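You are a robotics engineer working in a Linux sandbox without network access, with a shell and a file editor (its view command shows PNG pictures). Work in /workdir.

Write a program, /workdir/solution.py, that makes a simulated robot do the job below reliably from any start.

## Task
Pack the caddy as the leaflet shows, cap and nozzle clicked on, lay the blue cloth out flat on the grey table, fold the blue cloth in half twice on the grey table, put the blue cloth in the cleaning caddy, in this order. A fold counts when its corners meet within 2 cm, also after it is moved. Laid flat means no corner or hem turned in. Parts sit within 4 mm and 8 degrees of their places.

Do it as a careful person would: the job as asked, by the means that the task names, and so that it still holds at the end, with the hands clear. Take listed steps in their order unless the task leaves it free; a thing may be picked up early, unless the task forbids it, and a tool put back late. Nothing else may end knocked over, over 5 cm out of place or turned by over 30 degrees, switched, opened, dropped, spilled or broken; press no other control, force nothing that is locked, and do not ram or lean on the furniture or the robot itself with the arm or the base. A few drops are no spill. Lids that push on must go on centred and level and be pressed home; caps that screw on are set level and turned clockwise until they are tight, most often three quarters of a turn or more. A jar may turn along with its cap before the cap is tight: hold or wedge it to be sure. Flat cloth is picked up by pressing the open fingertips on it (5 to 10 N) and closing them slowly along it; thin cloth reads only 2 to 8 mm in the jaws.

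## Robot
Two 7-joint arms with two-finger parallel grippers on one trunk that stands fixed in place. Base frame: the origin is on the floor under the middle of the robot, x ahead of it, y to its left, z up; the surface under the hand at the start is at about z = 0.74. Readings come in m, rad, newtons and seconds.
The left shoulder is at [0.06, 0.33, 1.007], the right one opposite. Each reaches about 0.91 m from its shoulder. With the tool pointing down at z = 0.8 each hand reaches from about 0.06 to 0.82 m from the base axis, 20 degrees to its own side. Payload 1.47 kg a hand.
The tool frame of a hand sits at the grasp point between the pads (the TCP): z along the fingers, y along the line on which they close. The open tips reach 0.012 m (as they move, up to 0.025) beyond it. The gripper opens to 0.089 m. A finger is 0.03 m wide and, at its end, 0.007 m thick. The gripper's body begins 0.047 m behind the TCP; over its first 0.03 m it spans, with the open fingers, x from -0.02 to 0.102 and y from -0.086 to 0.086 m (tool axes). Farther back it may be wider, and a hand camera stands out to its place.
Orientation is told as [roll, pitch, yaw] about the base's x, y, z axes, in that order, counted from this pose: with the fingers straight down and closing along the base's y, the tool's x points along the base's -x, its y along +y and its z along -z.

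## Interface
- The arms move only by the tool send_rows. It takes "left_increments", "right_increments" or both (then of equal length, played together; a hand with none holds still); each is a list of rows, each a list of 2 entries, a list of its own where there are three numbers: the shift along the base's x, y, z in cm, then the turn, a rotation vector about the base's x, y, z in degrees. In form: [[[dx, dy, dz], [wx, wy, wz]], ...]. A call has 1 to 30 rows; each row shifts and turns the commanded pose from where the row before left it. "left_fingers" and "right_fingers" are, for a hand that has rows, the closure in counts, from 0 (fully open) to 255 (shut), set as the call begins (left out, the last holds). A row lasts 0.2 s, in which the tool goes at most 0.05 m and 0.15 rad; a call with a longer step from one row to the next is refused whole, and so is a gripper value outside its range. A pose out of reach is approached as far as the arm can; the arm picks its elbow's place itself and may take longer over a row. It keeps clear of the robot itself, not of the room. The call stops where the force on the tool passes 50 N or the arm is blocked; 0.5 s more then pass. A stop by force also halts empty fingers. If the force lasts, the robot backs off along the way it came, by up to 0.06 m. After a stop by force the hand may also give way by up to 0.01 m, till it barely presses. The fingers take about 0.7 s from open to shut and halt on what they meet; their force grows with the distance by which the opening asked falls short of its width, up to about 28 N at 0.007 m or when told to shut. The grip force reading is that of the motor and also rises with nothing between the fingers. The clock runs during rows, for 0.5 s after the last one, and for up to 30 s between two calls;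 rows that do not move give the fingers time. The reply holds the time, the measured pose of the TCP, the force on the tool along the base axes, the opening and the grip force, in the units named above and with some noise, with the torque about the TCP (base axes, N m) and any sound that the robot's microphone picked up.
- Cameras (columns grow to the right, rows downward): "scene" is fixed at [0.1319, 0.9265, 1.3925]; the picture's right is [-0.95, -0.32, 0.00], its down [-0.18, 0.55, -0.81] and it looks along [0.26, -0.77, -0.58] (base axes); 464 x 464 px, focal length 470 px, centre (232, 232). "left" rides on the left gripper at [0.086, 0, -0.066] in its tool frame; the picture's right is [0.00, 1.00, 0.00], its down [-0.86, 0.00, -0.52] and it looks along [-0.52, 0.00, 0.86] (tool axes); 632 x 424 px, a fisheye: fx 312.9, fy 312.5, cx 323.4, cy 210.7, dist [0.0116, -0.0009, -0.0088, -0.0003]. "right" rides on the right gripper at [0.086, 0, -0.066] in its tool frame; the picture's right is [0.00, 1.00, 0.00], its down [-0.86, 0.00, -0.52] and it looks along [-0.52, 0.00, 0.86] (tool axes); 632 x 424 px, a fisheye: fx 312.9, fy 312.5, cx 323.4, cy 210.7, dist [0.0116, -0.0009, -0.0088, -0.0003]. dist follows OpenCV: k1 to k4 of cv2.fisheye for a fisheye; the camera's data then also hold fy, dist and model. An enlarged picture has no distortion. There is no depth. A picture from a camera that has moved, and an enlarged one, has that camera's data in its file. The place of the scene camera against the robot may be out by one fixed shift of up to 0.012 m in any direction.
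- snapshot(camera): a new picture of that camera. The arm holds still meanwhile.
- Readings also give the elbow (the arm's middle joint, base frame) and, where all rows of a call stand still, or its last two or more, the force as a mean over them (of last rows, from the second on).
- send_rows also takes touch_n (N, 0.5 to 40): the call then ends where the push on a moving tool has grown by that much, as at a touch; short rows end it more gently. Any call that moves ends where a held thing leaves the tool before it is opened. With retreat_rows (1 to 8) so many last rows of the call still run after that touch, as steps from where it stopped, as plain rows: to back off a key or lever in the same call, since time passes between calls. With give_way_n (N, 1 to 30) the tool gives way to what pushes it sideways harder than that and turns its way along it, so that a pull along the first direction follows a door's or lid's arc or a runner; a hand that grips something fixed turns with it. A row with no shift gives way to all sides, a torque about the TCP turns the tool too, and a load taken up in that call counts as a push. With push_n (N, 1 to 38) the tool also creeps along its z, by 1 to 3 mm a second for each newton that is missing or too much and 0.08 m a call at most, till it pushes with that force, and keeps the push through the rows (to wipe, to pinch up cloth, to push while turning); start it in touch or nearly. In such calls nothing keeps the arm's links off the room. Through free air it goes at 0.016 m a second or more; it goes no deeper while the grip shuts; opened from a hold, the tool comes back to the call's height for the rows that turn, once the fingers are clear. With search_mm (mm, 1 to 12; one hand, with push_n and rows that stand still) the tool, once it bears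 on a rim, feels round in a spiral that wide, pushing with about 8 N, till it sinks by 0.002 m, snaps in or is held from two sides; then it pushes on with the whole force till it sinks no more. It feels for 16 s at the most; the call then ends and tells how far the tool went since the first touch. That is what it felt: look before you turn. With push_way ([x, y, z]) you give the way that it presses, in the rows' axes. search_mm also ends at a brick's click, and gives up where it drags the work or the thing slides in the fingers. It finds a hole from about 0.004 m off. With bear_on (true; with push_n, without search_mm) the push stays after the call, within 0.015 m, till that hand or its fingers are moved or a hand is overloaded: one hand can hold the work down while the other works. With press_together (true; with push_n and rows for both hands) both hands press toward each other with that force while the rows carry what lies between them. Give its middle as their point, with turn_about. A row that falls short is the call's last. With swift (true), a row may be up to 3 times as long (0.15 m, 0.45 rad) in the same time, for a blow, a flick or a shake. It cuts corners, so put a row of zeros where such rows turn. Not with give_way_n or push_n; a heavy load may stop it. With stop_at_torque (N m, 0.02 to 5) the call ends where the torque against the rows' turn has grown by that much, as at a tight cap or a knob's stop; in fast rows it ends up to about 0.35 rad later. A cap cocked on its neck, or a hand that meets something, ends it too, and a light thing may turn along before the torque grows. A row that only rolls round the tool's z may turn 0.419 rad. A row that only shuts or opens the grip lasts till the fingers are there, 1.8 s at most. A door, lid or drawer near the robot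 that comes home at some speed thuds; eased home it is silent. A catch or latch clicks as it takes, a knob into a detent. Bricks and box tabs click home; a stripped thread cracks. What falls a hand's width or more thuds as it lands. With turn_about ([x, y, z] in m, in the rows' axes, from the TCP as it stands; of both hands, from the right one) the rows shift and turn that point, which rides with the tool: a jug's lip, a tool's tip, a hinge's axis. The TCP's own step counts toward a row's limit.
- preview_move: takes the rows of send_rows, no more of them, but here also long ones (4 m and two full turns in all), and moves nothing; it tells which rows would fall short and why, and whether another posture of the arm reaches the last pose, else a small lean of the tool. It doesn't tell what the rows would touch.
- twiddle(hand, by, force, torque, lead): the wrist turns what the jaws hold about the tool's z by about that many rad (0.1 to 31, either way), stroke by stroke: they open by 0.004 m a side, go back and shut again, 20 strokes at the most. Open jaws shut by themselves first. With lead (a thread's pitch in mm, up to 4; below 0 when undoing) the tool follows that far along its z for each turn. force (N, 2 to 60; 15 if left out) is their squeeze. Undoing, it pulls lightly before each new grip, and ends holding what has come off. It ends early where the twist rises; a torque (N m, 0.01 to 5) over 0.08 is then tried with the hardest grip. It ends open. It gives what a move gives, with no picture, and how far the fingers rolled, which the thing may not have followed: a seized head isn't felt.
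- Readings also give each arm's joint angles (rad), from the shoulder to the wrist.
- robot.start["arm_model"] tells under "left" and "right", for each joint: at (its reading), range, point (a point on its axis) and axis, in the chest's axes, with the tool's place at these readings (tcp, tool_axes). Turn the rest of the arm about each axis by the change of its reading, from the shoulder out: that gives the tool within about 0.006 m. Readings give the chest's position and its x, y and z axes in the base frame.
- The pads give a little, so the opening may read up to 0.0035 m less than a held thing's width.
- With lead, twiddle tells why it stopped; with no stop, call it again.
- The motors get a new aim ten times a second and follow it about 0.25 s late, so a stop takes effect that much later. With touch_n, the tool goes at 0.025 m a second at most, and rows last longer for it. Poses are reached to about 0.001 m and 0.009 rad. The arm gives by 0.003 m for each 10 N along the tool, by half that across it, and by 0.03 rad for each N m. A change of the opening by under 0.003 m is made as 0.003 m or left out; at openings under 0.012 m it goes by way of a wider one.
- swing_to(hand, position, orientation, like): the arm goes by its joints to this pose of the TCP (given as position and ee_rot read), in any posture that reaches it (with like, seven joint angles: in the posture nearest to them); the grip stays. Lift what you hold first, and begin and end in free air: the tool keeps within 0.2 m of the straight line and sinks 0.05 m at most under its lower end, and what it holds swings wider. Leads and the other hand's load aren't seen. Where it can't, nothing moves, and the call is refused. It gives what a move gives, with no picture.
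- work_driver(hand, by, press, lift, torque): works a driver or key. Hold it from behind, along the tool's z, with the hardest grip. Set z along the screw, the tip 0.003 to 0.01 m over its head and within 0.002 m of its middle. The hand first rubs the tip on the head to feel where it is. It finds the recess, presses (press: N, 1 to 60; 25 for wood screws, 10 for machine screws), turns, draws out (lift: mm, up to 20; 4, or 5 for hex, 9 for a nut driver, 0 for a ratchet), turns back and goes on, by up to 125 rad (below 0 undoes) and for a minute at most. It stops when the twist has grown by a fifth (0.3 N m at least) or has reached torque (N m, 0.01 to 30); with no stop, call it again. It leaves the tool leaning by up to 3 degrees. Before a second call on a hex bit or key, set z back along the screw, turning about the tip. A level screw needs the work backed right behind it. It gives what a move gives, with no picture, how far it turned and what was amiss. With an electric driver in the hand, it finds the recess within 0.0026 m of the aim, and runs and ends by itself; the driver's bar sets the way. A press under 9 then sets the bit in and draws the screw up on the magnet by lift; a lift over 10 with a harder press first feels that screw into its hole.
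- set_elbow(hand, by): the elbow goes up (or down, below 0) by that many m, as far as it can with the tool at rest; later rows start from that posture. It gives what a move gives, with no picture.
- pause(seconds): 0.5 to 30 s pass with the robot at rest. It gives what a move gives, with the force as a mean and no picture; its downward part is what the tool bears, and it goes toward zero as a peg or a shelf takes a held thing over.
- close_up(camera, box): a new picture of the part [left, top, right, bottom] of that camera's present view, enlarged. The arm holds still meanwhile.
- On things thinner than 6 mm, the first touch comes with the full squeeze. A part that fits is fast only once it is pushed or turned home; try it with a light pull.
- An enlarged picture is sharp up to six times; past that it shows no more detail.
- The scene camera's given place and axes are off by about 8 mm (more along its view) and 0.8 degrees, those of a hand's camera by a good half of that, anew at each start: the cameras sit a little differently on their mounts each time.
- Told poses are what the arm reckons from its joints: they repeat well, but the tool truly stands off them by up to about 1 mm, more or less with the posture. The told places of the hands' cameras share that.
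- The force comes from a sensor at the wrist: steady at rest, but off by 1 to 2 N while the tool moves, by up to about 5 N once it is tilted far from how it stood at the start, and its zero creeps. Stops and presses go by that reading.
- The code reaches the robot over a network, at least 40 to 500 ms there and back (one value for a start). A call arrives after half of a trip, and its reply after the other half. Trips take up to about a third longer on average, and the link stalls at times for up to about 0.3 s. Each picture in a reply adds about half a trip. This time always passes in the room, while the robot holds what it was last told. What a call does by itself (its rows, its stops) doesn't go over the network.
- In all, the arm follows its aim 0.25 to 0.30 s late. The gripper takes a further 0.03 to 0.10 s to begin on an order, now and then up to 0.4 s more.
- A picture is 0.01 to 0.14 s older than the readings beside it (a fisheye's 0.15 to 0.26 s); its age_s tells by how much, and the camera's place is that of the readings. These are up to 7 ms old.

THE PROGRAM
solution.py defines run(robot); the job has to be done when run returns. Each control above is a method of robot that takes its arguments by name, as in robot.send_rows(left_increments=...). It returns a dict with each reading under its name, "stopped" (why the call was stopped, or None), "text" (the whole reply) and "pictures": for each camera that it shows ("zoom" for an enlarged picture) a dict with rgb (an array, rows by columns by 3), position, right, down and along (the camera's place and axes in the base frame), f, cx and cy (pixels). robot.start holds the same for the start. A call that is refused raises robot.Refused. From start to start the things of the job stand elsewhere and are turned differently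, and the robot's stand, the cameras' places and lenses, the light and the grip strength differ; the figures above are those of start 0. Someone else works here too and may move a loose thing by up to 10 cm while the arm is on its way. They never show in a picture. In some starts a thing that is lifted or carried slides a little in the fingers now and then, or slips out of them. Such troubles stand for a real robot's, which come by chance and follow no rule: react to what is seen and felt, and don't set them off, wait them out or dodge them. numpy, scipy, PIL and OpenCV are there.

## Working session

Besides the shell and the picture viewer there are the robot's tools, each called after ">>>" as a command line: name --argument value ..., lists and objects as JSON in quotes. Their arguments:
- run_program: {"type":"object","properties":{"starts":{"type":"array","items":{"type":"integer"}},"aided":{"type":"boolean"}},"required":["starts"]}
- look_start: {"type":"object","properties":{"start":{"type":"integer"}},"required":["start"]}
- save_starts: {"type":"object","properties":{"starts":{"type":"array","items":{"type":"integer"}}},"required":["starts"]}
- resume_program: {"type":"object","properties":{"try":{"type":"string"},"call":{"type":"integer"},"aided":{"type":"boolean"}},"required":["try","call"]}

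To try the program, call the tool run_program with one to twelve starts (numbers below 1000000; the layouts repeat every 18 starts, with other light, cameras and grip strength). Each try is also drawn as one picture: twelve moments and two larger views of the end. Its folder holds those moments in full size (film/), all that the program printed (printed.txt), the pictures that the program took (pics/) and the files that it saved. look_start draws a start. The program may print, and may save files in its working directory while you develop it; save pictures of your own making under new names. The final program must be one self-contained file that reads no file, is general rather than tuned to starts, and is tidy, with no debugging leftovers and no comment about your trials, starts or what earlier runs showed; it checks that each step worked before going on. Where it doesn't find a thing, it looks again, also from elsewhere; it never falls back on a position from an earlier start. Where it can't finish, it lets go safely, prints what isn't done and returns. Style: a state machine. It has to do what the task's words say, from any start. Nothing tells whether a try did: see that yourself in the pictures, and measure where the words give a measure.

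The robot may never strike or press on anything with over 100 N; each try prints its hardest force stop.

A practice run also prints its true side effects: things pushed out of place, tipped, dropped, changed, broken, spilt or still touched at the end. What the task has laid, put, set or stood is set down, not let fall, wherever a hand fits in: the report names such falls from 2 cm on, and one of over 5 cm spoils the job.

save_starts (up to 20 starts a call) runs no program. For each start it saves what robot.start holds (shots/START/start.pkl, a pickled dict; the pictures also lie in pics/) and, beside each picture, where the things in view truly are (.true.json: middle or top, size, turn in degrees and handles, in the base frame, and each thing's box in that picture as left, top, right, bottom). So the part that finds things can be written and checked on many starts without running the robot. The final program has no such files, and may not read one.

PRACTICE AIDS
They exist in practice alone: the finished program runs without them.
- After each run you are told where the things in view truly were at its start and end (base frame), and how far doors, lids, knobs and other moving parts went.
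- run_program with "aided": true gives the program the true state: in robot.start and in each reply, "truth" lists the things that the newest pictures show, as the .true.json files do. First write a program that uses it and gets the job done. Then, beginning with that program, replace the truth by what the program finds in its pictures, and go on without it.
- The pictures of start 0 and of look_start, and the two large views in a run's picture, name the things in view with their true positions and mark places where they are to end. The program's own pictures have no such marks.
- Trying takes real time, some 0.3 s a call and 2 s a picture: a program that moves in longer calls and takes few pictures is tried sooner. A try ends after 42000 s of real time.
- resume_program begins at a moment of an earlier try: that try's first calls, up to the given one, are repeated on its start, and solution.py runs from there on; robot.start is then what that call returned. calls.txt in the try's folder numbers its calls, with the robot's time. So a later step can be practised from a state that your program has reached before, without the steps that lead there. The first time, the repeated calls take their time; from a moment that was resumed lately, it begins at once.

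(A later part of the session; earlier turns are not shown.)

```bash
cd /workdir; cat src/f_cloth.py; cat src/i_run.py
```

```text
# ---------------------------------------------------------------- the cloth

CLOTH_SIDE, CLOTH_LEVEL = 0.35, TABLE + 0.002


@dataclass
class Pinch:
    """A place on a hem: the hem's direction from there to the other hand's place, its outward normal, and how much it
    looks like a hem that lies flat. The hand's camera points to the other hand at a corner, elsewhere away from it."""
    point: np.ndarray
    along: np.ndarray
    out: np.ndarray
    score: float
    at_corner: bool

    def pose(self, gap=0.04, outside=0.005):
        """Fingers astride the hem, the outer one on the table."""
        p = self.point + 0.018 * self.at_corner * self.along - (gap / 2 - outside) * self.out
        return at_height(p, LOW), tool_axes(azimuth_of(self.along if self.at_corner else -self.along))


@dataclass
class Corner:
    """A corner of the cloth's outline: the two edges that leave it, clockwise and counter-clockwise round the cloth,
    and how much it looks like a corner of the hem that lies flat."""
    point: np.ndarray
    edges: np.ndarray
    score: float = 1.0

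    @property
    def outward(self):
        return -unit(self.edges.sum(0))

    def pinch(self, direction):
        """The place beside the corner on that one of its edges which runs most nearly that way."""
        along = self.edges[(self.edges @ direction).argmax()]
        out = np.cross(along, UP) * np.sign(np.cross(along, UP) @ self.outward)
        return Pinch(self.point, along, out, self.score, True)


def fit_line(points):
    """A point on the best line through the points, and its direction from the first to the last."""
    middle = points.mean(0)
    along = np.linalg.svd(points - middle, full_matrices=False)[2][0]
    return middle, along if along @ (points[-1] - points[0]) > 0 else -along


def meeting_point(first, second):
    (a, along_a), (b, along_b) = first, second
    return a + along_a * np.cross(b - a, along_b)[2] / (np.cross(along_a, along_b)[2] or 1e-9)


class Outline:
    """The cloth's outline in a picture, laid on the table: counter-clockwise, a point to the millimetre."""

    def __init__(self, view, level=CLOTH_LEVEL):
        self.view = view
        blue = cv2.morphologyEx(np.uint8(view.coloured("blue") & ~view.fingers), cv2.MORPH_OPEN, np.ones((3, 3)))
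        contours = cv2.findContours(blue, cv2.RETR_EXTERNAL, cv2.CHAIN_APPROX_NONE)[0]
        pixels = max(contours, key=cv2.contourArea, default=np.zeros((1, 1, 2), int))[:, 0]
        unseen = cv2.dilate(np.uint8(np.pad(view.fingers, 1, constant_values=True)), np.ones((9, 9)))[1:-1, 1:-1]
        points = np.c_[view.on_level(gaussian_filter1d(np.float64(pixels), 1.5, axis=0, mode="wrap"), level),
                       unseen[pixels[:, 1], pixels[:, 0]]]
        area = cv2.contourArea(np.float32(points[:, :2]), oriented=True)
        points = np.r_[points, points[:1]][::1 if area > 0 else -1]
        walked = np.r_[0, np.cumsum(np.minimum(np.linalg.norm(np.diff(points[:, :2], axis=0), axis=1), 0.01))]
        points = np.column_stack([np.interp(np.arange(0, walked[-1] + 1e-9, 0.001), walked, column) for column in points.T])
        self.points, self.seen, self.area = points[:, :3], points[:, 3] < 0.5, abs(area)

    def stretch(self, start, first, last):
        """The points from so many millimetres along the outline to so many, either way."""
        steps = (start + np.arange(first, last, np.sign(last - first))) % len(self.points)
        return self.points[steps][self.seen[steps]]

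    def unevenness(self, points):
        """How much the cloth's shade varies over those points; creases and ridges make it vary."""
        shade = self.view.sample(self.view.rgb[..., 2], points)
        shade = shade[shade > 0]
        return shade.std() / shade.mean() if len(shade) else 1.0

    def hem_at(self, index, spin):
        """The place at that point for a hand that has come along the outline counter-clockwise (1) or clockwise (-1)."""
        points = self.stretch(index, -25 * spin, 40 * spin)
        if len(points) < 45:
            return None
        middle, ahead = fit_line(points)
        out = spin * np.cross(ahead, UP)
        point = middle + (self.points[index % len(self.points)] - middle) @ ahead * ahead
        patch = point + np.array(list(product(np.linspace(-0.02, 0.02, 6), np.linspace(-0.04, -0.004, 6)))) @ [ahead, out]
        return Pinch(point, -ahead, out, 1 - np.abs((points - middle) @ out).max() / 0.005 - 4 * self.unevenness(patch), False)

    def corner_at(self, index, near=4, far=22):
        sides = [self.stretch(index, way * near, way * far) for way in (-1, 1)]
        if min(len(side) for side in sides) < 0.4 * (far - near):
            return None
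        lines = [fit_line(side) for side in sides]
        point, edges = meeting_point(*lines), np.array([along for _, along in lines])
        runs = []
        for way, along in zip((-1, 1), edges):
            away = self.stretch(index, way * near, way * 120) - point
            astray = np.abs(np.cross(away, along)[:, 2]) > 0.0012 + 0.08 * (away @ along)
            runs.append(away[np.r_[astray, True].argmax() - 1] @ along * ~astray[0])
        blunt = np.linalg.norm(self.points[index] - point) - 2 * self.view.grain(point)
        shares = np.array(list(product(np.linspace(0.004, 0.03, 6), repeat=2)))
        uneven = self.unevenness(point + shares[shares.sum(1) < 0.045] @ edges)
        score = (1 - abs(angle(*edges) - np.pi / 2) / 0.6 - max(blunt, 0) / 0.004 - 4 * uneven
                 - np.clip(1 - np.array(runs) / 0.045, 0, 1).sum())
        return Corner(point, edges, score)

    @cached_property
    def corners(self):
        """The places where the outline turns by about a right angle, the best first."""
        before, after = (unit(way * (np.roll(self.points, -9 * way, 0) - self.points)) for way in (-1, 1))
        turning = np.arctan2(np.cross(before, after)[:, 2], (before * after).sum(1)) * self.seen
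        peaks = np.flatnonzero((turning > 0.75) & (turning == maximum_filter1d(turning, 21, mode="wrap")))
        found = [self.corner_at(index) for index in peaks]
        return sorted((corner for corner in found if corner and corner.score > -2), key=lambda corner: -corner.score)

    def index_of(self, point):
        return int(np.linalg.norm(self.points - point, axis=1).argmin())

    def hollow(self, start, length):
        """How deep the deepest bay is in a stretch of the outline; a free hem has none."""
        points = np.float32(self.points[(start + np.arange(0, length, 5 * np.sign(length))) % len(self.points), :2])
        hull = cv2.convexHull(points)
        return max(cv2.pointPolygonTest(hull, (float(x), float(y)), True) for x, y in points)

    def corner_near(self, point, outward, within):
        """The best corner near that point which faces about that way."""
        near = [corner for corner in self.corners
                if np.linalg.norm((corner.point - point)[:2]) < within and angle(corner.outward, outward) < 0.7]
        return max(near, key=lambda corner: corner.score - 25 * np.linalg.norm((corner.point - point)[:2]), default=None)

    def pinch_near(self, expected, within):
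        """The same kind of place to pinch as the expected one, near it and turned about the same way."""
        if expected.at_corner:
            corner = self.corner_near(expected.point, expected.out - expected.along, within)
            return corner and corner.pinch(expected.along)
        seen = self.hem_at(self.index_of(expected.point), int(np.sign(np.cross(expected.along, expected.out)[2])))
        fits = seen and np.linalg.norm(seen.point - expected.point) < within and angle(seen.out, expected.out) < 0.5
        return seen if fits else None

    def square_corner(self, expected, within):
        """Where two straight sides would meet near the expected corner, whether or not its tip is curled."""
        near = np.linalg.norm(self.points - expected.point, axis=1) < within + 0.03
        corner = self.corner_at(int(np.where(near, self.points @ expected.outward, -9).argmax()), 20, 60) if near.any() else None
        fits = corner and np.linalg.norm(corner.point - expected.point) < within and abs(corner.edges[0] @ corner.edges[1]) < 0.3
        return corner if fits else None

    @cached_property
    def quad(self):
        """The outline taken as four straight sides, if it is all in view."""
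        if self.area < 0.01 or self.seen.mean() < 0.9:
            return None
        box = cv2.boxPoints(cv2.minAreaRect(np.float32(self.points[:, :2])))
        ends = np.sort([(self.points[:, :2] @ way).argmax() for way in box - box.mean(0)])
        lengths = (np.roll(ends, -1) - ends) % len(self.points)
        sides = [self.stretch(end, 3, max(length - 3, 4)) for end, length in zip(ends, lengths)]
        if min(len(side) for side in sides) < 60:
            return None
        lines = [fit_line(side[len(side) // 8:-len(side) // 8]) for side in sides]
        points = np.array([meeting_point(lines[i - 1], lines[i]) for i in range(4)])
        dents = [np.cross(along, side - middle)[:, 2].max() for side, (middle, along) in zip(sides, lines)]
        return Quad(points, self.points[ends], np.array(dents))


@dataclass
class Quad:
    """Four sides, counter-clockwise: where they meet, the outline's tips there, and how far each is dented."""
    points: np.ndarray
    tips: np.ndarray
    dents: np.ndarray

    @property
    def centre(self):
        return self.points.mean(0)

    @property
    def lengths(self):
        return np.linalg.norm(np.roll(self.points, -1, 0) - self.points, axis=1)

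    def corner(self, direction):
        """The corner that lies most nearly that way from the middle."""
        i = int((unit(self.points - self.centre) @ direction).argmax())
        return Corner(self.points[i], unit(self.points[[i - 1, (i + 1) % 4]] - self.points[i]))

    def normal(self, direction):
        """The outward normal of the side that faces most nearly that way."""
        normals = unit(np.cross(np.roll(self.points, -1, 0) - self.points, UP))
        return normals[(normals @ direction).argmax()]

    def measures(self, long, short, within):
        expected = np.array([long, short] * 2)
        return min(np.abs(self.lengths - sides).max() for sides in (expected, expected[::-1])) < within

    def is_flat(self, within):
        """A hem that is turned in shortens two sides; a corner that is turned in leaves a dent."""
        return self.lengths.min() > CLOTH_SIDE - within and self.lengths.max() < CLOTH_SIDE + 0.02 and self.dents.max() < within


# ---------------------------------------------------------------- how to handle the cloth

HANG, LOW = 1.12, TABLE + 0.0275
LAYING = [(-0.2335, HANG), (-0.2335, 1.1), (-0.18, 1.076), (-0.135, 1.058), (-0.1, 1.038), (0.0915, 0.82), (0.1315, 0.804)]
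HALVING = [(0.035, HANG + 0.005), (0.03, 1.102), (-0.015, 1.076), (-0.06, 1.058), (-0.095, 1.038), (-0.2, 0.915),
           (-0.16, 0.885), (-0.12, 0.845)]
TAKE_FROM_SIDE, TAKE_APART, OVERHANG = 0.014, 0.127, 0.019
STOWING = [(-0.141, 1.15), (-0.141, 1.04), (-0.141, 0.99), (-0.111, 0.965), (-0.061, 0.93), (0.059, 0.818), (0.087, 0.794)]


@dataclass
class Hem:
    """A hem stretched between the hands: a point that its middle passes over, the direction to the left hand,
    its outward normal, half the distance between the hands, and the hand, if any, that holds it short of a corner."""
    middle: np.ndarray
    line: np.ndarray
    out: np.ndarray
    half: float = 0.157
    short_hand: str = None

    def poses(self, along, z):
        """Both hands' poses at that distance outward and that height; they lean forward where the reach is long."""
        poses = {}
        for hand, side in SIDE.items():
            p = at_height(self.middle + side * self.half * self.line + along * self.out, z)
            reaching = np.clip(2.5 * (np.hypot(p[0], p[1] - 0.33 * side) - 0.6) + z - HANG, 0, 0.4)
            camera = side * self.line * (1 if hand == self.short_hand else -1)
            poses[hand] = p, turn([0, -reaching, 0]) @ tool_axes(azimuth_of(camera))
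        return poses

    def routes(self, stations):
        return {hand: [self.poses(*station)[hand] for station in stations] for hand in HANDS}

    def border(self, first, last):
        """Points over the ground that the cloth covers between two stations."""
        points = box_points((first, last), (-self.half - 0.018, self.half + 0.018), (0, 0), 0.02)
        return self.middle + points @ [self.out, self.line, UP]


def hands_apart(poses):
    """The least distance between the two hands while they pinch."""
    left, right = (p + hand_shape(0.0, 0.05)[1] @ R.T for p, R in poses.values())
    return np.linalg.norm(left[:, None] - right, axis=-1).min()


def holding_poses(pinches):
    """The hands' poses once both have pinched; and the hand, if the places are so close that one is needed,
    that goes first and draws its corner back to make room."""
    poses, first = {hand: pinches[hand].pose() for hand in HANDS}, "right" if pinches["right"].at_corner else "left"
    if hands_apart(poses) > 0.04:
        return poses, None
    p, R = poses[first]
    return poses | {first: (p - 0.04 * pinches[first].along + 0.03 * UP, R)}, first


def wheeling(starts, ends):
    """Routes that take both hands from one pair of poses to another, wheeling round the point between them."""
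    middles, spans = ([(poses["left"][0] + sign * poses["right"][0]) / 2 for poses in (starts, ends)] for sign in (1, -1))
    swing = (azimuth_of(spans[1]) - azimuth_of(spans[0]) + np.pi) % (2 * np.pi) - np.pi
    routes = {hand: [] for hand in HANDS}
    for share, (hand, side) in product(np.linspace(0, 1, 7)[1:], SIDE.items()):
        half = np.interp(share, (0, 1), np.linalg.norm(spans, axis=1)) * heading(azimuth_of(spans[0]) + share * swing)
        R = turn(share * rotvec(ends[hand][1] @ starts[hand][1].T)) @ starts[hand][1]
        routes[hand].append((middles[0] + share * (middles[1] - middles[0]) + side * half, R))
    return routes


def hoisting(poses, hem):
    """Routes from the table up to where the cloth hangs before it is laid out."""
    lifted = {hand: (p + 0.05 * UP, R) for hand, (p, R) in poses.items()}
    return {hand: [lifted[hand]] + route for hand, route in wheeling(lifted, hem.poses(*LAYING[0])).items()}


def by_tip(tip, R, gap, side):
    """The tool's place when the end of the pad on that side is at the tip."""
    return tip - tip_length(gap) * R[:, 2] - gap / 2 * R[:, 1] * np.sign(R[:, 1] @ side)


def side_by_side(corner, end, open_side):
    """For each hand, its place on the end of a strip and its camera's direction, away from the other hand."""
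    first = "left" if open_side[1] > 0 else "right"
    return {first: (corner - TAKE_FROM_SIDE * open_side, open_side),
            other(first): (corner - (TAKE_FROM_SIDE + TAKE_APART) * open_side, -open_side)}


def under_edge(x, y, z, lean=30, gap=0.08):
    """The right hand's pose, leaning over the table's edge by so many degrees, with the end of its lower pad at that place."""
    R = turn([0, -np.radians(lean), 0]) @ tool_axes(-np.pi / 2)
    return by_tip(np.array([x, y, z]), R, gap, -heading(0)), R


class ClothPlanner:
    """Chooses where on the table the cloth is handled, and from which side."""

    def __init__(self, body, room):
        self.arms, self.room = body.arms, room
        heights = room.heights(with_cloth=False)
        self.obstacles = Obstacles(heights)
        bare = np.uint8((heights < TABLE + 0.004) & (GRID[..., 0] < FAR_EDGE - 0.05))
        self.free = CELL * (cv2.distanceTransform(bare, cv2.DIST_L2, 5) - cv2.distanceTransform(1 - bare, cv2.DIST_L2, 5))

    def has_room(self, p, R, gap):
        """For each pose, whether the hand keeps clear of what stands on the table."""
        fingers, rest = hand_shape(0.0, gap)
        return ((self.obstacles.clearance(p + 0.004 * UP, R, fingers, 0.0025) > 0)
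                & (self.obstacles.clearance(p, R, rest, 0.008) > 0))

    def ease(self, options, gap=0.05, apart=0.0):
        """For each option, a route for each hand in it: the joints' slack, less where a hand comes too near something
        or the arms too near each other; below zero it can't be done."""
        eases, spines = [], []
        for hand in options[0]:
            p, R = (np.array(column) for column in zip(*(pose for option in options for pose in option[hand])))
            q = self.arms[hand].postures(p, R)
            ease = np.where(self.has_room(p, R, gap), np.minimum(self.arms[hand].slack(q), 0.3), -0.5).reshape(len(options), -1)
            wraps = (np.abs(np.diff(q[:, 6].reshape(ease.shape), axis=1)) > np.pi).any(1)
            eases.append(np.where(wraps, -0.5, ease.min(1)))
            spines.append(self.arms[hand].spine(q))
        if len(spines) == 2:
            distances = np.linalg.norm(spines[0][:, :, None] - spines[1][:, None], axis=-1)
            eases.append(8 * (distances.reshape(len(options), -1).min(1) - apart))
        return np.min(eases, axis=0)

    def room_for(self, points):
        return float(look_up(self.free, points).min())

    def flat_place(self, way, half=0.157, best_x=0.46):
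        """Where to lay the cloth, away from the robot (1) or towards it (-1), and how much room it has there."""
        hems = [Hem(np.array([x, y, TABLE]), heading(yaw + np.pi / 2), way * heading(yaw), half) for x, y, yaw in
                product(np.arange(0.43, 0.545, 0.01), np.arange(-0.13, 0.17, 0.005), np.radians(range(-24, 25, 6)))]
        rooms = np.array([self.room_for(hem.border(-0.19, 0.18)) for hem in hems])
        merits = np.minimum(rooms, 0.035) - [0.08 * abs(hem.middle[0] - best_x) + 0.03 * abs(hem.middle[1])
                                             + 0.015 * abs(hem.line[0]) for hem in hems]
        best = np.argsort(-merits)[:60]
        eases = self.ease([hems[i].routes(LAYING[::2] + [(0.185, 0.804)]) for i in best])
        i = best[np.argmax(merits[best] + 0.04 * eases - (eases < 0.03))]
        return hems[i], rooms[i]

    def strip_place(self, near):
        """Where the open side of the once folded cloth is to lie, so that the hands can then work side by side on it
        and push it to where the right hand can reach under the table's edge."""
        hems = []
        for x, y, turned in product(np.arange(0.41, 0.48, 0.015), near[1] + np.arange(-0.12, 0.121, 0.015),
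                                    np.radians(range(66, 85, 3))):
            out = -heading(turned)
            hems.append(Hem(np.array([x, y, TABLE]) + CLOTH_SIDE / 4 * out, heading(turned + np.pi / 2), out))
        exits = np.array([hem.middle + (NEAR_EDGE - hem.middle[0]) / hem.line[0] * hem.line for hem in hems])
        rooms = np.array([self.room_for(np.r_[hem.border(-0.2, 0.02), np.linspace(point, point - 0.19 * hem.out, 10)])
                          for hem, point in zip(hems, exits)])
        merits = 8 * np.minimum(rooms, 0.03) - 5 * np.maximum(-0.04 - exits[:, 1], 0)
        best = np.argsort(-merits, kind="stable")[:max((merits > 0.16).sum(), 30)]
        hems = [hems[i] for i in best]
        halving = self.ease([hem.routes(HALVING[:1] + HALVING[3::2] + [(0.01, 0.81)]) for hem in hems], apart=0.15)
        quartering = self.ease([{hand: [(at_height(place + along * hem.line, z), tool_axes(azimuth_of(camera)))
                                        for along, z in ((-0.18, LOW), (0, 0.89), (0.19, LOW + 0.01))]
                                 for hand, (place, camera) in side_by_side(hem.middle, hem.line, hem.out).items()}
                                for hem in hems])
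        return hems[np.argmax(np.minimum(halving, quartering) + merits[best])]

    def stowing(self):
        """The right hand's poses that draw the cloth, hanging by its open corner, along a diagonal of the caddy's tray,
        and the way that it goes. The cloth lands the same way up as it lay, or its layers would slide apart."""
        caddy, options = self.room.slabs[CADDY], []
        tray = caddy.place([0, -0.045, 0])
        for tilt, across in product(np.radians([33, 22, 10]), (1, -1)):
            way = unit(caddy.place([across, -1, 0]) - caddy.centre)
            start, aside = tray - (0.054 - 0.066 * tilt) * np.cross(UP, way), 0.02 * unit(tray - caddy.centre)
            R = tool_axes(azimuth_of(way) + np.pi / 2, tilt)
            options.append(([(at_height(start + along * way + aside * (along < 0), z), R) for along, z in STOWING], way))
        eases = self.ease([{"right": route} for route, _ in options], 0.03)
        return options[int(np.argmax(np.minimum(eases, 0.15)))]


def run(robot):
    job = Folder(robot)
    state = job.look_round
    try:
        while state is not None:
            state = state()
    except (GiveUp, robot.Refused) as reason:
        job.let_everything_go()
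        print(f"Stopped: {reason}. Not done: {'; '.join(STEPS[job.steps_done:])}.")
```

```bash
cd /workdir; cat src/g_pack.py
```

```text
# ---------------------------------------------------------------- moving about

class GiveUp(Exception):
    """The job can't be finished; the message says why."""


def overhead(x, y, z=1.16, lean=31):
    """The pose that has the hand's camera over that point; at the usual lean it looks straight down."""
    R = tool_axes(0.0, np.radians(lean))
    return np.array([x, y, z]) - R @ [0.086, 0, -0.066], R


def is_low(R):
    """Whether a hand turned like that sees what is before it at a grazing angle."""
    return R[2, 2] > -0.62 or R[2, 0] < -0.3


PARKED = {hand: (np.array([0.25, 0.64 * side, 1.02]), tool_axes(0.6 * side)) for hand, side in SIDE.items()}
LOOKOUTS = [(0.42, 0.33), (0.58, 0.2), (0.34, 0.0), (0.42, -0.4), (0.58, -0.15), (0.34, 0.47), (0.52, 0.5), (0.5, -0.58)]


class Worker:
    """What every stage of the job needs: safe travel, looking round, and a count of attempts."""

    def __init__(self, robot):
        self.body = Body(robot)
        self.cameras = Cameras(self.body)
        self.room = Room([arm.shoulder for arm in self.body.arms.values()])
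        self.attempts = Counter()

    def attempt(self, what, limit):
        self.attempts[what] += 1
        if self.attempts[what] > limit:
            raise GiveUp(f"could not {what}")
        return self.attempts[what]

    def route(self, hand, p, R, obstacles, load=None, headroom=0.02):
        """Poses from here to there, raised wherever the hand or its load would pass too close over something."""
        way = [self.body.pose(hand)] + self.body.way_round(hand, p, R, 12)
        places, turns = (np.array(column) for column in zip(*way))
        points = np.concatenate(hand_shape(0.03, max(self.body.gap(hand), 0.03) if load is not None else FULL_GAP))
        points = points if load is None else np.r_[points, load]
        lifts = np.maximum(headroom - obstacles.clearance(places, turns, points, 0.02), 0)
        lifts = np.max([np.roll(np.pad(lifts, 1), by) for by in (-1, 0, 1)], axis=0)[1:-1]
        return list(zip(places + lifts[:, None] * UP, turns)) + [(p, R)]

    def change_posture(self, hand, p, R):
        """Lifts the hand well clear and swings the arm into its usual posture on the way to a pose."""
        def aloft(p, R):
            places = np.linspace(at_height(p, 1.02), [0.42, 0.25 * SIDE[hand], 1.02], 6)
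            arm = self.body.arms[hand]
            return places[np.minimum(arm.slack(arm.postures(places, np.array([R] * 6))), 0.25).argmax()], R

        here, turned = self.body.pose(hand)
        if here[2] < 1.0:
            self.body.follow(self.body.through({hand: [(at_height(here, max(here[2], 0.93)), None), aloft(here, turned)]}))
        self.body.swing(hand, *aloft(p, R))

    def path_to(self, hand, p, R, obstacles, load):
        path = self.body.rows_along(hand, self.route(hand, p, R, obstacles, load)) + [(p, R)] * 2
        if self.body.keeps_posture(hand, path):
            return path
        self.change_posture(hand, p, R)
        return self.body.rows_along(hand, self.route(hand, p, R, obstacles, load)) + [(p, R)] * 2

    def travel(self, goals, load=None, but=(), gaps=None):
        """Takes hands to poses clear of everything known, and tells whether they got there."""
        away = {hand: goal for hand, goal in goals.items() if not self.body.is_at(hand, *goal)}
        paths = {hand: [goals[hand]] * 2 for hand, gap in (gaps or {}).items() if abs(self.body.gap(hand) - gap) > 0.003}
        if away:
            obstacles = Obstacles(self.room.heights(but))
            paths |= {hand: self.path_to(hand, *goal, obstacles, load) for hand, goal in away.items()}
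        if paths and self.body.follow(paths, {hand: gap for hand, gap in (gaps or {}).items() if hand in paths})["stopped"]:
            return False
        for hand, goal in goals.items():
            if not self.body.is_at(hand, *goal, 0.005) and self.body.is_at(hand, *goal, 0.03):
                self.body.move(hand, *goal)
        return all(self.body.is_at(hand, *goal, 0.005) for hand, goal in goals.items())

    def park(self, hand):
        if not self.body.is_at(hand, *PARKED[hand], 0.03):
            self.travel({hand: PARKED[hand]}, gaps={hand: FULL_GAP})

    def look_down_on(self, x, y):
        hand = "left" if y >= 0 else "right"
        if SIDE[hand] * self.body.at(other(hand))[1] > -0.3 or abs(y) < 0.1:
            self.park(other(hand))
        self.travel({hand: overhead(x, y)}, gaps={hand: FULL_GAP})
        return self.cameras.look(hand)

    def see_slab(self, slab, view):
        """Finds the caddy or the board anew in a wide view; what is packed in the caddy moves with it."""
        rough = spot_slab(slab, view, self.room)
        laid = fit_slab(rough, view, self.room.hides(view))
        if rough.score > 0.45 and laid.score > 0.55:
            self.room.lay(laid)
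        return rough.score > 0.45 and laid.score > 0.55

    def see_parts(self, view):
        """Notes where the loose parts are, and gives all their sightings."""
        found = [matches[0] for matches in sightings(set(PARTS) - self.room.packed, view, self.room)]
        for placed in sorted(found, key=lambda placed: merit(placed) - self.room.doubt(placed)):
            if merit(placed) - self.room.doubt(placed) > 0.3:
                self.room.parts[placed.part] = placed
        return found


# ---------------------------------------------------------------- packing the caddy

class Packer(Worker):
    """The states that take the five parts to their places, in the leaflet's order."""

    def __init__(self, robot):
        super().__init__(robot)
        self.part = self.trip = self.held = None
        self.failed, self.false_leads, self.clicked = [], [], False

    def look_round(self):
        """Learns how the cameras sit and finds the caddy, the board, the parts and the cloth."""
        self.travel({hand: overhead(0.57, 0.22 * side) for hand, side in SIDE.items()}, gaps=dict.fromkeys(HANDS, FULL_GAP))
        far = {hand: self.cameras.calibrate(hand)[0] for hand in HANDS}
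        self.travel({"left": overhead(*LOOKOUTS[0]), "right": overhead(*LOOKOUTS[3])})
        near = {hand: self.cameras.look(hand) for hand in HANDS}
        for slab, hand in ((CADDY, "right"), (BOARD, "left")):
            any(self.see_slab(slab, view) for view in (near[hand], far[hand], far[other(hand)]))
        for view in (*near.values(), *far.values()):
            self.room.see_cloth(view)
        self.see_parts(far["left"])
        self.see_parts(near["left"])
        return self.next_part if CADDY in self.room.slabs else self.find_caddy

    def find_caddy(self):
        x, y = LOOKOUTS[(2 + self.attempt("find the caddy", 6)) % len(LOOKOUTS)]
        return self.next_part if self.see_slab(CADDY, self.look_down_on(x, y)) else self.find_caddy

    def next_part(self):
        part = next((part for part in PARTS if part not in self.room.packed), None)
        if part is not self.part:
            self.part, self.failed, self.false_leads = part, [], []
        if part is None:
            return self.after_packing
        return self.reach_for_part if part is SPRAY and part in self.room.parts else self.find_part

    def find_part(self):
        """Looks from above, first near where the part was last seen and then from elsewhere."""
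        last = self.room.parts.get(self.part)
        near = np.array(LOOKOUTS[0]) if last is None else last.centre[:2]
        self.attempt(f"find the {self.part.name}", 8)

        def promise(placed):
            return merit(placed) - 0.2 * sum(np.linalg.norm((placed.centre - lead)[:2]) < 0.02 for lead in self.false_leads)

        for x, y in sorted(LOOKOUTS, key=lambda lookout: np.linalg.norm(lookout - near)):
            view = self.look_down_on(x, y)
            self.see_slab(BOARD if y > 0 else CADDY, view)
            self.room.see_cloth(view)
            leads = [placed for placed in self.see_parts(view) if placed.part is self.part and promise(placed) > 0.33]
            if leads:
                self.room.parts[self.part] = max(
                    leads, key=lambda placed: promise(placed) - min(np.linalg.norm(placed.centre[:2] - near), 0.3))
                return self.reach_for_part
        self.false_leads = []
        return self.find_part

    def see_seated(self, view):
        """The part at its place in the caddy, if that is what the picture shows."""
        seat = seat_of(self.part, self.room)
        laid = fit_slab(self.room.slabs[CADDY], view, self.room.hides(view) | seat.cover(view))
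        if laid.score > 0.55:
            self.room.lay(laid)
        seen = fit_outline(seat_of(self.part, self.room), view, np.eye(3) / 0.003, np.eye(3)[:2] / 0.02,
                           floor=CADDY_TOP + 0.003)
        return seen if seen.score > 0.4 and self.is_seated(seen) else None

    def see_part(self, hand, expected):
        """The exact place of the part, looked for where it should be and then in the whole view."""
        for points in (expected.rings(), None):
            view = self.cameras.look(hand, points, 0.025)
            if np.linalg.norm(expected.centre - seat_of(self.part, self.room).centre) < 0.045:
                seen = self.see_seated(view)
                if seen is not None:
                    return seen
            rivals = {self.part, CAP} if self.part is SPRAY else {self.part}
            leads = [m for m in sightings(rivals, view, self.room, expected.centre) if m[0].part is self.part]
            leads = leads[:3] + [by_edges(expected, view)] * (points is not None)
            places = [(pin_down(matches, view, self.room), matches[0].score) for matches in leads if matches]
            best, _ = max(places, key=lambda pair: pair[0].score + 1.5 * pair[1], default=(None, 0))
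            if best is not None and best.score > self.part.fair_fit:
                self.see_surroundings(view, best)
                return best if points is not None else replace(best, score=0.0)
        return None

    def see_surroundings(self, view, seen):
        """Sets right what a close view of a part shows of the board and of the other loose parts."""
        if BOARD in self.room.slabs:
            laid = fit_slab(self.room.slabs[BOARD], view, seen.cover(view))
            if laid.score > 0.5:
                self.room.lay(laid)
        for part in set(self.room.parts) - self.room.packed - {seen.part}:
            if ruled_out(self.room.parts[part], view, seen):
                del self.room.parts[part]

    def plan(self):
        patience = 1 - min(self.attempts[f"move the {self.part.name} on"], 3) / 3
        return Planner(self.body, self.room, self.part, self.failed).plan(self.room.parts[self.part], patience)

    def reach_for_part(self):
        """Brings a hand before the part and has a close look; goes on when the plan still holds after it."""
        self.attempt(f"reach the {self.part.name}", 16)
        expected, trip = self.room.parts[self.part], self.plan()
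        if trip is None:
            hand = "left" if expected.centre[1] > 0 else "right"
            goal = self.viewpoint(hand, expected.centre)
        else:
            hand, goal = trip.hand, (stand_off(trip.pick.p, trip.pick.R), trip.pick.R)
        self.park(other(hand))
        if not self.travel({hand: goal}, gaps={hand: FULL_GAP}) and trip is not None:
            self.failed.append((hand, trip.pick.p, trip.pick.R))
            return self.reach_for_part
        seen = self.see_part(hand, expected)
        if seen is None:
            self.false_leads.append(expected.centre)
            self.failed += [(hand, trip.pick.p, trip.pick.R)] if trip else []
            return self.find_part
        self.room.parts[self.part] = seen
        if self.is_seated(seen):
            return self.note_packed
        self.trip = self.plan()
        if self.trip is None:
            return self.make_room if seen.score else self.reach_for_part
        pick = self.trip.pick
        ready = seen.score and self.trip.hand == hand and self.body.is_at(hand, stand_off(pick.p, pick.R), pick.R, 0.035)
        return self.grasp_part if ready else self.reach_for_part

    def viewpoint(self, hand, point):
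        """An easy pose from which the hand's camera has that point near the middle of its picture."""
        arm = self.body.arms[hand]
        R = np.array([tool_axes(azimuth, lean) for azimuth in np.arange(12) * np.pi / 6 for lean in (0.15, 0.5)])
        p = at_height(point, max(point[2], TABLE + 0.03)) - 0.12 * R[..., 2]
        q = arm.postures(p, R)
        effort = np.nan_to_num(np.abs(q - self.body.joints(hand)).sum(1))
        best = np.argmax(np.minimum(arm.slack(q), 0.4) - 0.02 * effort)
        return p[best], R[best]

    def make_room(self):
        """Pushes the board a little away from a part that lies too close to it for a finger."""
        placed, board = self.room.parts[self.part], self.room.slabs.get(BOARD)
        self.attempt(f"get at the {self.part.name}", 3)
        beside = board is not None and (np.abs(board.own(placed.centre)[:2]) < BOARD.outline[2, :2] + 0.05).all()
        if not beside or placed.centre[2] - placed.part.rise(placed.axis) > TABLE + 0.006:
            return self.find_part
        x, y, _ = board.own(placed.centre)
        obstacles, arm = Obstacles(self.room.heights()), self.body.arms["left"]
        ways = list(product((-1, 1), (0.025, 0.05), (0, np.pi)))
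        along = np.array([y + way * (placed.part.length / 2 + apart) for way, apart, _ in ways])
        p = np.array([at_height(board.place([np.sign(x) * 0.056, own, 0]), TABLE + 0.032) for own in along])
        R = np.array([tool_axes(board.yaw + np.pi / 2 + flip) for _, _, flip in ways])
        clear = obstacles.clearance(p, R, np.concatenate(hand_shape(0, 0)), 0.0025) > 0
        merit = np.minimum(arm.slack(arm.postures(p, R)), 0.3) - np.abs(along - y) + clear - 5 * np.abs(along) ** 2
        p, R, push = p[merit.argmax()], R[merit.argmax()], -np.sign(x) * heading(board.yaw)
        self.park("right")
        self.travel({"left": (p + 0.035 * UP, R)}, gaps={"left": 0})
        if not self.body.move("left", p, R, step=0.005, touch_n=4)["stopped"]:
            self.body.move("left", p + 0.026 * push, R, step=0.005, touch_n=15)
        self.body.follow(self.body.through({"left": [(p, R), (p + 0.06 * UP, R)]}))
        return self.find_part

    def is_seated(self, placed):
        seat = seat_of(placed.part, self.room)
        return np.linalg.norm(placed.centre - seat.centre) < 0.005 and angle(placed.axis, seat.axis) < 0.12

    def holds_part(self):
        width = self.trip.grip.width(self.part)
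        return 0.7 * width < self.body.gap(self.trip.hand) < width + 0.003

    def grasp_part(self):
        hand, pick, placed = self.trip.hand, self.trip.pick, self.room.parts[self.part]
        self.attempt(f"pick up the {self.part.name}", 9)
        before = pick.p - 0.03 * pick.R[:, 2]
        self.body.follow(self.body.through({hand: [(stand_off(pick.p, pick.R), pick.R), (before, None)]}, 0.015),
                         {hand: pick.opening})
        self.body.move(hand, pick.p, pick.R, step=0.005, touch_n=4)
        if self.body.is_at(hand, pick.p, pick.R, 0.0025):
            self.body.still([hand], 1, {hand: 0})
            if self.holds_part():
                p, R = self.body.pose(hand)
                self.held = Placed(self.part, (placed.centre - p) @ R * [1, 0, 1], unit(placed.axis @ R * [1, 0, 1]))
                return self.carry_part
        self.failed.append((hand, pick.p, pick.R))
        self.let_go(hand, pick.opening)
        return self.reach_for_part

    def let_go(self, hand, opening):
        p, R = self.body.pose(hand)
        self.body.still([hand], 1, {hand: opening})
        self.body.follow(self.body.through({hand: [(p - 0.03 * R[:, 2], R), (stand_off(p, R, 0.01), R)]}, 0.015))

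    def in_hand(self):
        p, R = self.body.pose(self.trip.hand)
        return Placed(self.part, p + R @ self.held.centre, R @ self.held.axis)

    def pose_for(self, target, R):
        """The tool pose, turned as little as may be from R, that has the held part at the target."""
        axis = R @ self.held.axis
        R = turn(unit(np.cross(axis, target.axis)) * angle(axis, target.axis)) @ R
        return target.centre - R @ self.held.centre, R

    def carry_to(self, p, R):
        return self.travel({self.trip.hand: (p, R)}, self.held.rings(8).reshape(-1, 3), but=(self.part,))

    def carry_part(self):
        """Takes the part before its seat or over its stopover; a low hand first has a look at the seat from above."""
        trip, hand = self.trip, self.trip.hand
        self.attempt(f"carry the {self.part.name}", 14)
        if trip.final and is_low(trip.place.R):
            R = np.array([tool_axes(azimuth_of(np.cross(UP, trip.place.R[:, 1])), lean) for lean in (0.35, 0.1, -0.15, -0.35)])
            mouth, arm = trip.target.at(ENTRY[self.part]), self.body.arms[hand]
            p = mouth - R @ [0.05, 0, 0.12]
            steepest = np.minimum(arm.slack(arm.postures(p, R)), 0.08).argmax()
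            arrived = self.carry_to(p[steepest], R[steepest])
            if arrived and self.holds_part() and not self.see_seat(self.cameras.look(hand, mouth, 0.075)):
                return self.find_seat
        target = seat_of(self.part, self.room) if trip.final else trip.target
        p, R = self.pose_for(target, trip.place.R)
        goal = stand_off(p, R, ENTRY[self.part] + 0.02) if trip.final else p + 0.03 * UP
        arrived = self.holds_part() and self.carry_to(goal, R)
        if not self.holds_part():
            return self.part_dropped
        if not arrived:
            self.failed.append((hand, trip.place.p, trip.place.R))
            return self.replan_carry
        return self.aim_part if trip.final else self.set_part_down

    def replan_carry(self):
        """Finds another end for the trip; a part that won't go in is put down, to be taken afresh."""
        to_seat = self.attempts[f"seat the {self.part.name}"] % 3 != 2 and self.base_is_packed()
        trip = Planner(self.body, self.room, self.part, self.failed).onward(self.trip, to_seat)
        if trip is None:
            raise GiveUp(f"found nowhere to put the {self.part.name}")
        self.trip = trip
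        return self.carry_part

    def base_is_packed(self):
        return self.part not in BASES or BASES[self.part][0] in self.room.packed

    def part_dropped(self):
        self.room.parts[self.part] = Placed(self.part, at_height(self.in_hand().centre, TABLE + self.part.radius), heading(0))
        self.false_leads, self.held = [], None
        return self.find_part

    def feel_down(self, hand, p, R):
        """Lowers the hand towards a pose till it meets something, and tells how far above the pose that was."""
        self.body.move(hand, p - 0.002 * UP, R, step=0.003, touch_n=3)
        return self.body.at(hand)[2] - p[2]

    def press(self, hand, force, rows, **options):
        """Bears down with that force, and notes the click of a part that goes home."""
        reply = self.body.still([hand], rows, push_n=force, push_way=[0, 0, -1], **options)
        self.clicked |= any(sound in reply["text"] for sound in ("snap", "click"))

    def set_part_down(self):
        hand, target = self.trip.hand, self.trip.target
        self.attempts[f"move the {self.part.name} on"] += 1
        p, R = self.pose_for(target, self.trip.place.R)
        self.body.move(hand, p + 0.012 * UP, R, step=0.01)
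        if self.feel_down(hand, p, R) < -0.0015:
            self.press(hand, 2, 2)
        self.release()
        return self.reach_for_part if self.base_is_packed() else self.next_part

    def release(self):
        self.room.parts[self.part], self.held = self.in_hand(), None
        self.let_go(self.trip.hand, self.trip.place.opening)

    def see_held(self, view):
        """Finds how the part sits in the fingers by now: it can only have slid and turned along the pads."""
        (p, R), expected = view.tool, self.in_hand()
        turns = np.array([R[:, 1] / 0.002, np.cross(expected.axis, R[:, 1]) / 0.015])
        seen = fit_outline(expected, view, R.T / [[0.0015], [0.0002], [0.0015]], turns)
        if seen.score > 0.45:
            self.held = Placed(self.part, (seen.centre - p) @ R, seen.axis @ R)
        return seen

    def see_seat(self, view):
        """Finds the caddy, or the bottle that takes the part, where it was expected."""
        hidden = self.room.hides(view) | self.in_hand().cover(view)
        laid = fit_slab(self.room.slabs[CADDY], view, hidden)
        if laid.score > 0.55:
            self.room.lay(laid)
        if self.part not in BASES:
            return laid.score > 0.55
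        base = fit_outline(self.room.parts[BASES[self.part][0]], view, UP[None] / 0.0005, np.eye(3)[:2] / 0.01,
                           floor=CADDY_TOP + 0.003, hidden=self.in_hand().cover(view))
        if base.score > 0.5:
            self.room.parts[base.part] = base
        return base.score > 0.5 or laid.score > 0.55 and shows_shoulder(base, view)

    def aim_part(self):
        """Looks at the part in the hand and at its seat, which may have been moved meanwhile."""
        hand, seat = self.trip.hand, seat_of(self.part, self.room)
        view = self.cameras.look(hand, np.concatenate([seat.rings(), self.in_hand().rings()]), 0.035)
        self.see_held(view)
        return self.seat_part if is_low(view.tool[1]) or self.see_seat(view) else self.find_seat

    def find_seat(self):
        """Looks for the caddy from high up; a bottle that has left it is no longer counted as packed."""
        hand = self.trip.hand
        self.attempt(f"see where the {self.part.name} goes", 6)
        self.carry_to(*overhead(*self.room.slabs[CADDY].centre[:2], 1.2))
        view = self.cameras.look(hand)
        if self.see_slab(CADDY, view) and self.part in BASES and not shows_shoulder(self.room.parts[BASES[self.part][0]], view):
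            self.room.packed.discard(BASES[self.part][0])
        return self.replan_carry if self.holds_part() else self.part_dropped

    def seat_part(self):
        """Feels the part into its place, searching round where it lands on the rim, and presses a push fit home."""
        hand, seat, entry = self.trip.hand, seat_of(self.part, self.room), ENTRY[self.part]
        tries, pushed_on = self.attempt(f"seat the {self.part.name}", 7), self.part in BASES
        p, R = self.pose_for(seat, self.trip.place.R)
        above = p + (entry + 0.004) * UP
        self.body.follow(self.body.through({hand: [(above + 0.008 * UP, R), (above, None), (above, None)]}, 0.02))
        if not self.holds_part():
            return self.part_dropped

        def on_rim():
            return not self.clicked and self.body.at(hand)[2] - p[2] > 0.7 * entry

        self.clicked = False
        met = self.feel_down(hand, p, R) > -0.0012 or not pushed_on
        if met and self.part is NOZZLE:
            self.push_home(hand)
        if met and on_rim():
            self.press(hand, 36 if pushed_on else 8, 3, search_mm=5)
        if met and pushed_on:
            self.push_home(hand)
        elif met and self.body.at(hand)[2] - p[2] > 0.0015:
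            self.press(hand, 5, 2)
        if not met or on_rim():
            self.body.move(hand, above + 0.015 * UP, R, step=0.01)
            self.failed += [(hand, self.trip.place.p, self.trip.place.R)] * (tries > 1)
            return self.find_seat
        self.release()
        return self.check_seat

    def push_home(self, hand):
        """Pushes hard unless the part has clicked already, and takes the load off again."""
        if not self.clicked:
            self.press(hand, 37, 6)
        if self.body.force(hand)[2] > 5:
            self.press(hand, 2, 2)

    def check_seat(self):
        """Looks whether the part is in its place; for a push fit it is the click that counts."""
        hand, seat = self.trip.hand, seat_of(self.part, self.room)
        self.body.still([hand], 1, {hand: FULL_GAP})
        seen = self.see_seated(self.cameras.look(hand, seat.rings(), 0.04))
        if seen is None and self.part not in BASES:
            return self.reach_for_part
        self.room.parts[self.part] = seen or seat_of(self.part, self.room)
        return self.note_packed

    def note_packed(self):
        if self.part in BASES and not self.clicked:
            return self.press_home
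        self.room.packed.add(self.part)
        self.clicked = False
        return self.next_part

    def press_home(self):
        """Sets a part that hasn't clicked yet upright between the pads, from two sides, and presses on its top."""
        hand, seat, arm = "right", seat_of(self.part, self.room), self.body.arms["right"]
        self.attempt(f"click the {self.part.name} on", 4)
        R = np.array([tool_axes(azimuth) for azimuth in np.arange(12) * np.pi / 6])
        width = 2 * self.part.radius
        p = seat.at(0.006) + tip_length(width) * UP
        slack = arm.slack(arm.postures(np.array([p] * 12), R))
        best = np.argmax(np.min([np.roll(slack, by) for by in range(4)], axis=0))
        self.park("left")
        self.body.move(hand, self.body.at(hand) + 0.02 * UP)
        if not self.travel({hand: (p + 0.06 * UP, R[best])}, gaps={hand: width + 0.03}):
            return self.reach_for_part
        for turned in (R[best], R[best - 3]):
            self.body.move(hand, p + 0.06 * UP, turned)
            self.body.move(hand, p, turned, step=0.005, touch_n=4)
            self.body.still([hand], 1, {hand: 0})
            is_there = abs(self.body.gap(hand) - width) < 0.004
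            self.let_go(hand, width + 0.03)
            if not is_there:
                return self.reach_for_part
        p = seat.at(self.part.length) + tip_length(0) * UP + 0.0035 * turned[:, 1] * (self.part is NOZZLE)
        self.body.move(hand, p + 0.025 * UP, gap=0, step=0.002)
        if self.feel_down(hand, p - 0.003 * UP, turned) > 0:
            self.push_home(hand)
            self.clicked |= abs(self.body.at(hand)[2] - p[2]) < 0.0015
        self.body.move(hand, p + 0.04 * UP, turned, step=0.02)
        self.trip = replace(self.trip, hand=hand)
        return self.check_seat
```

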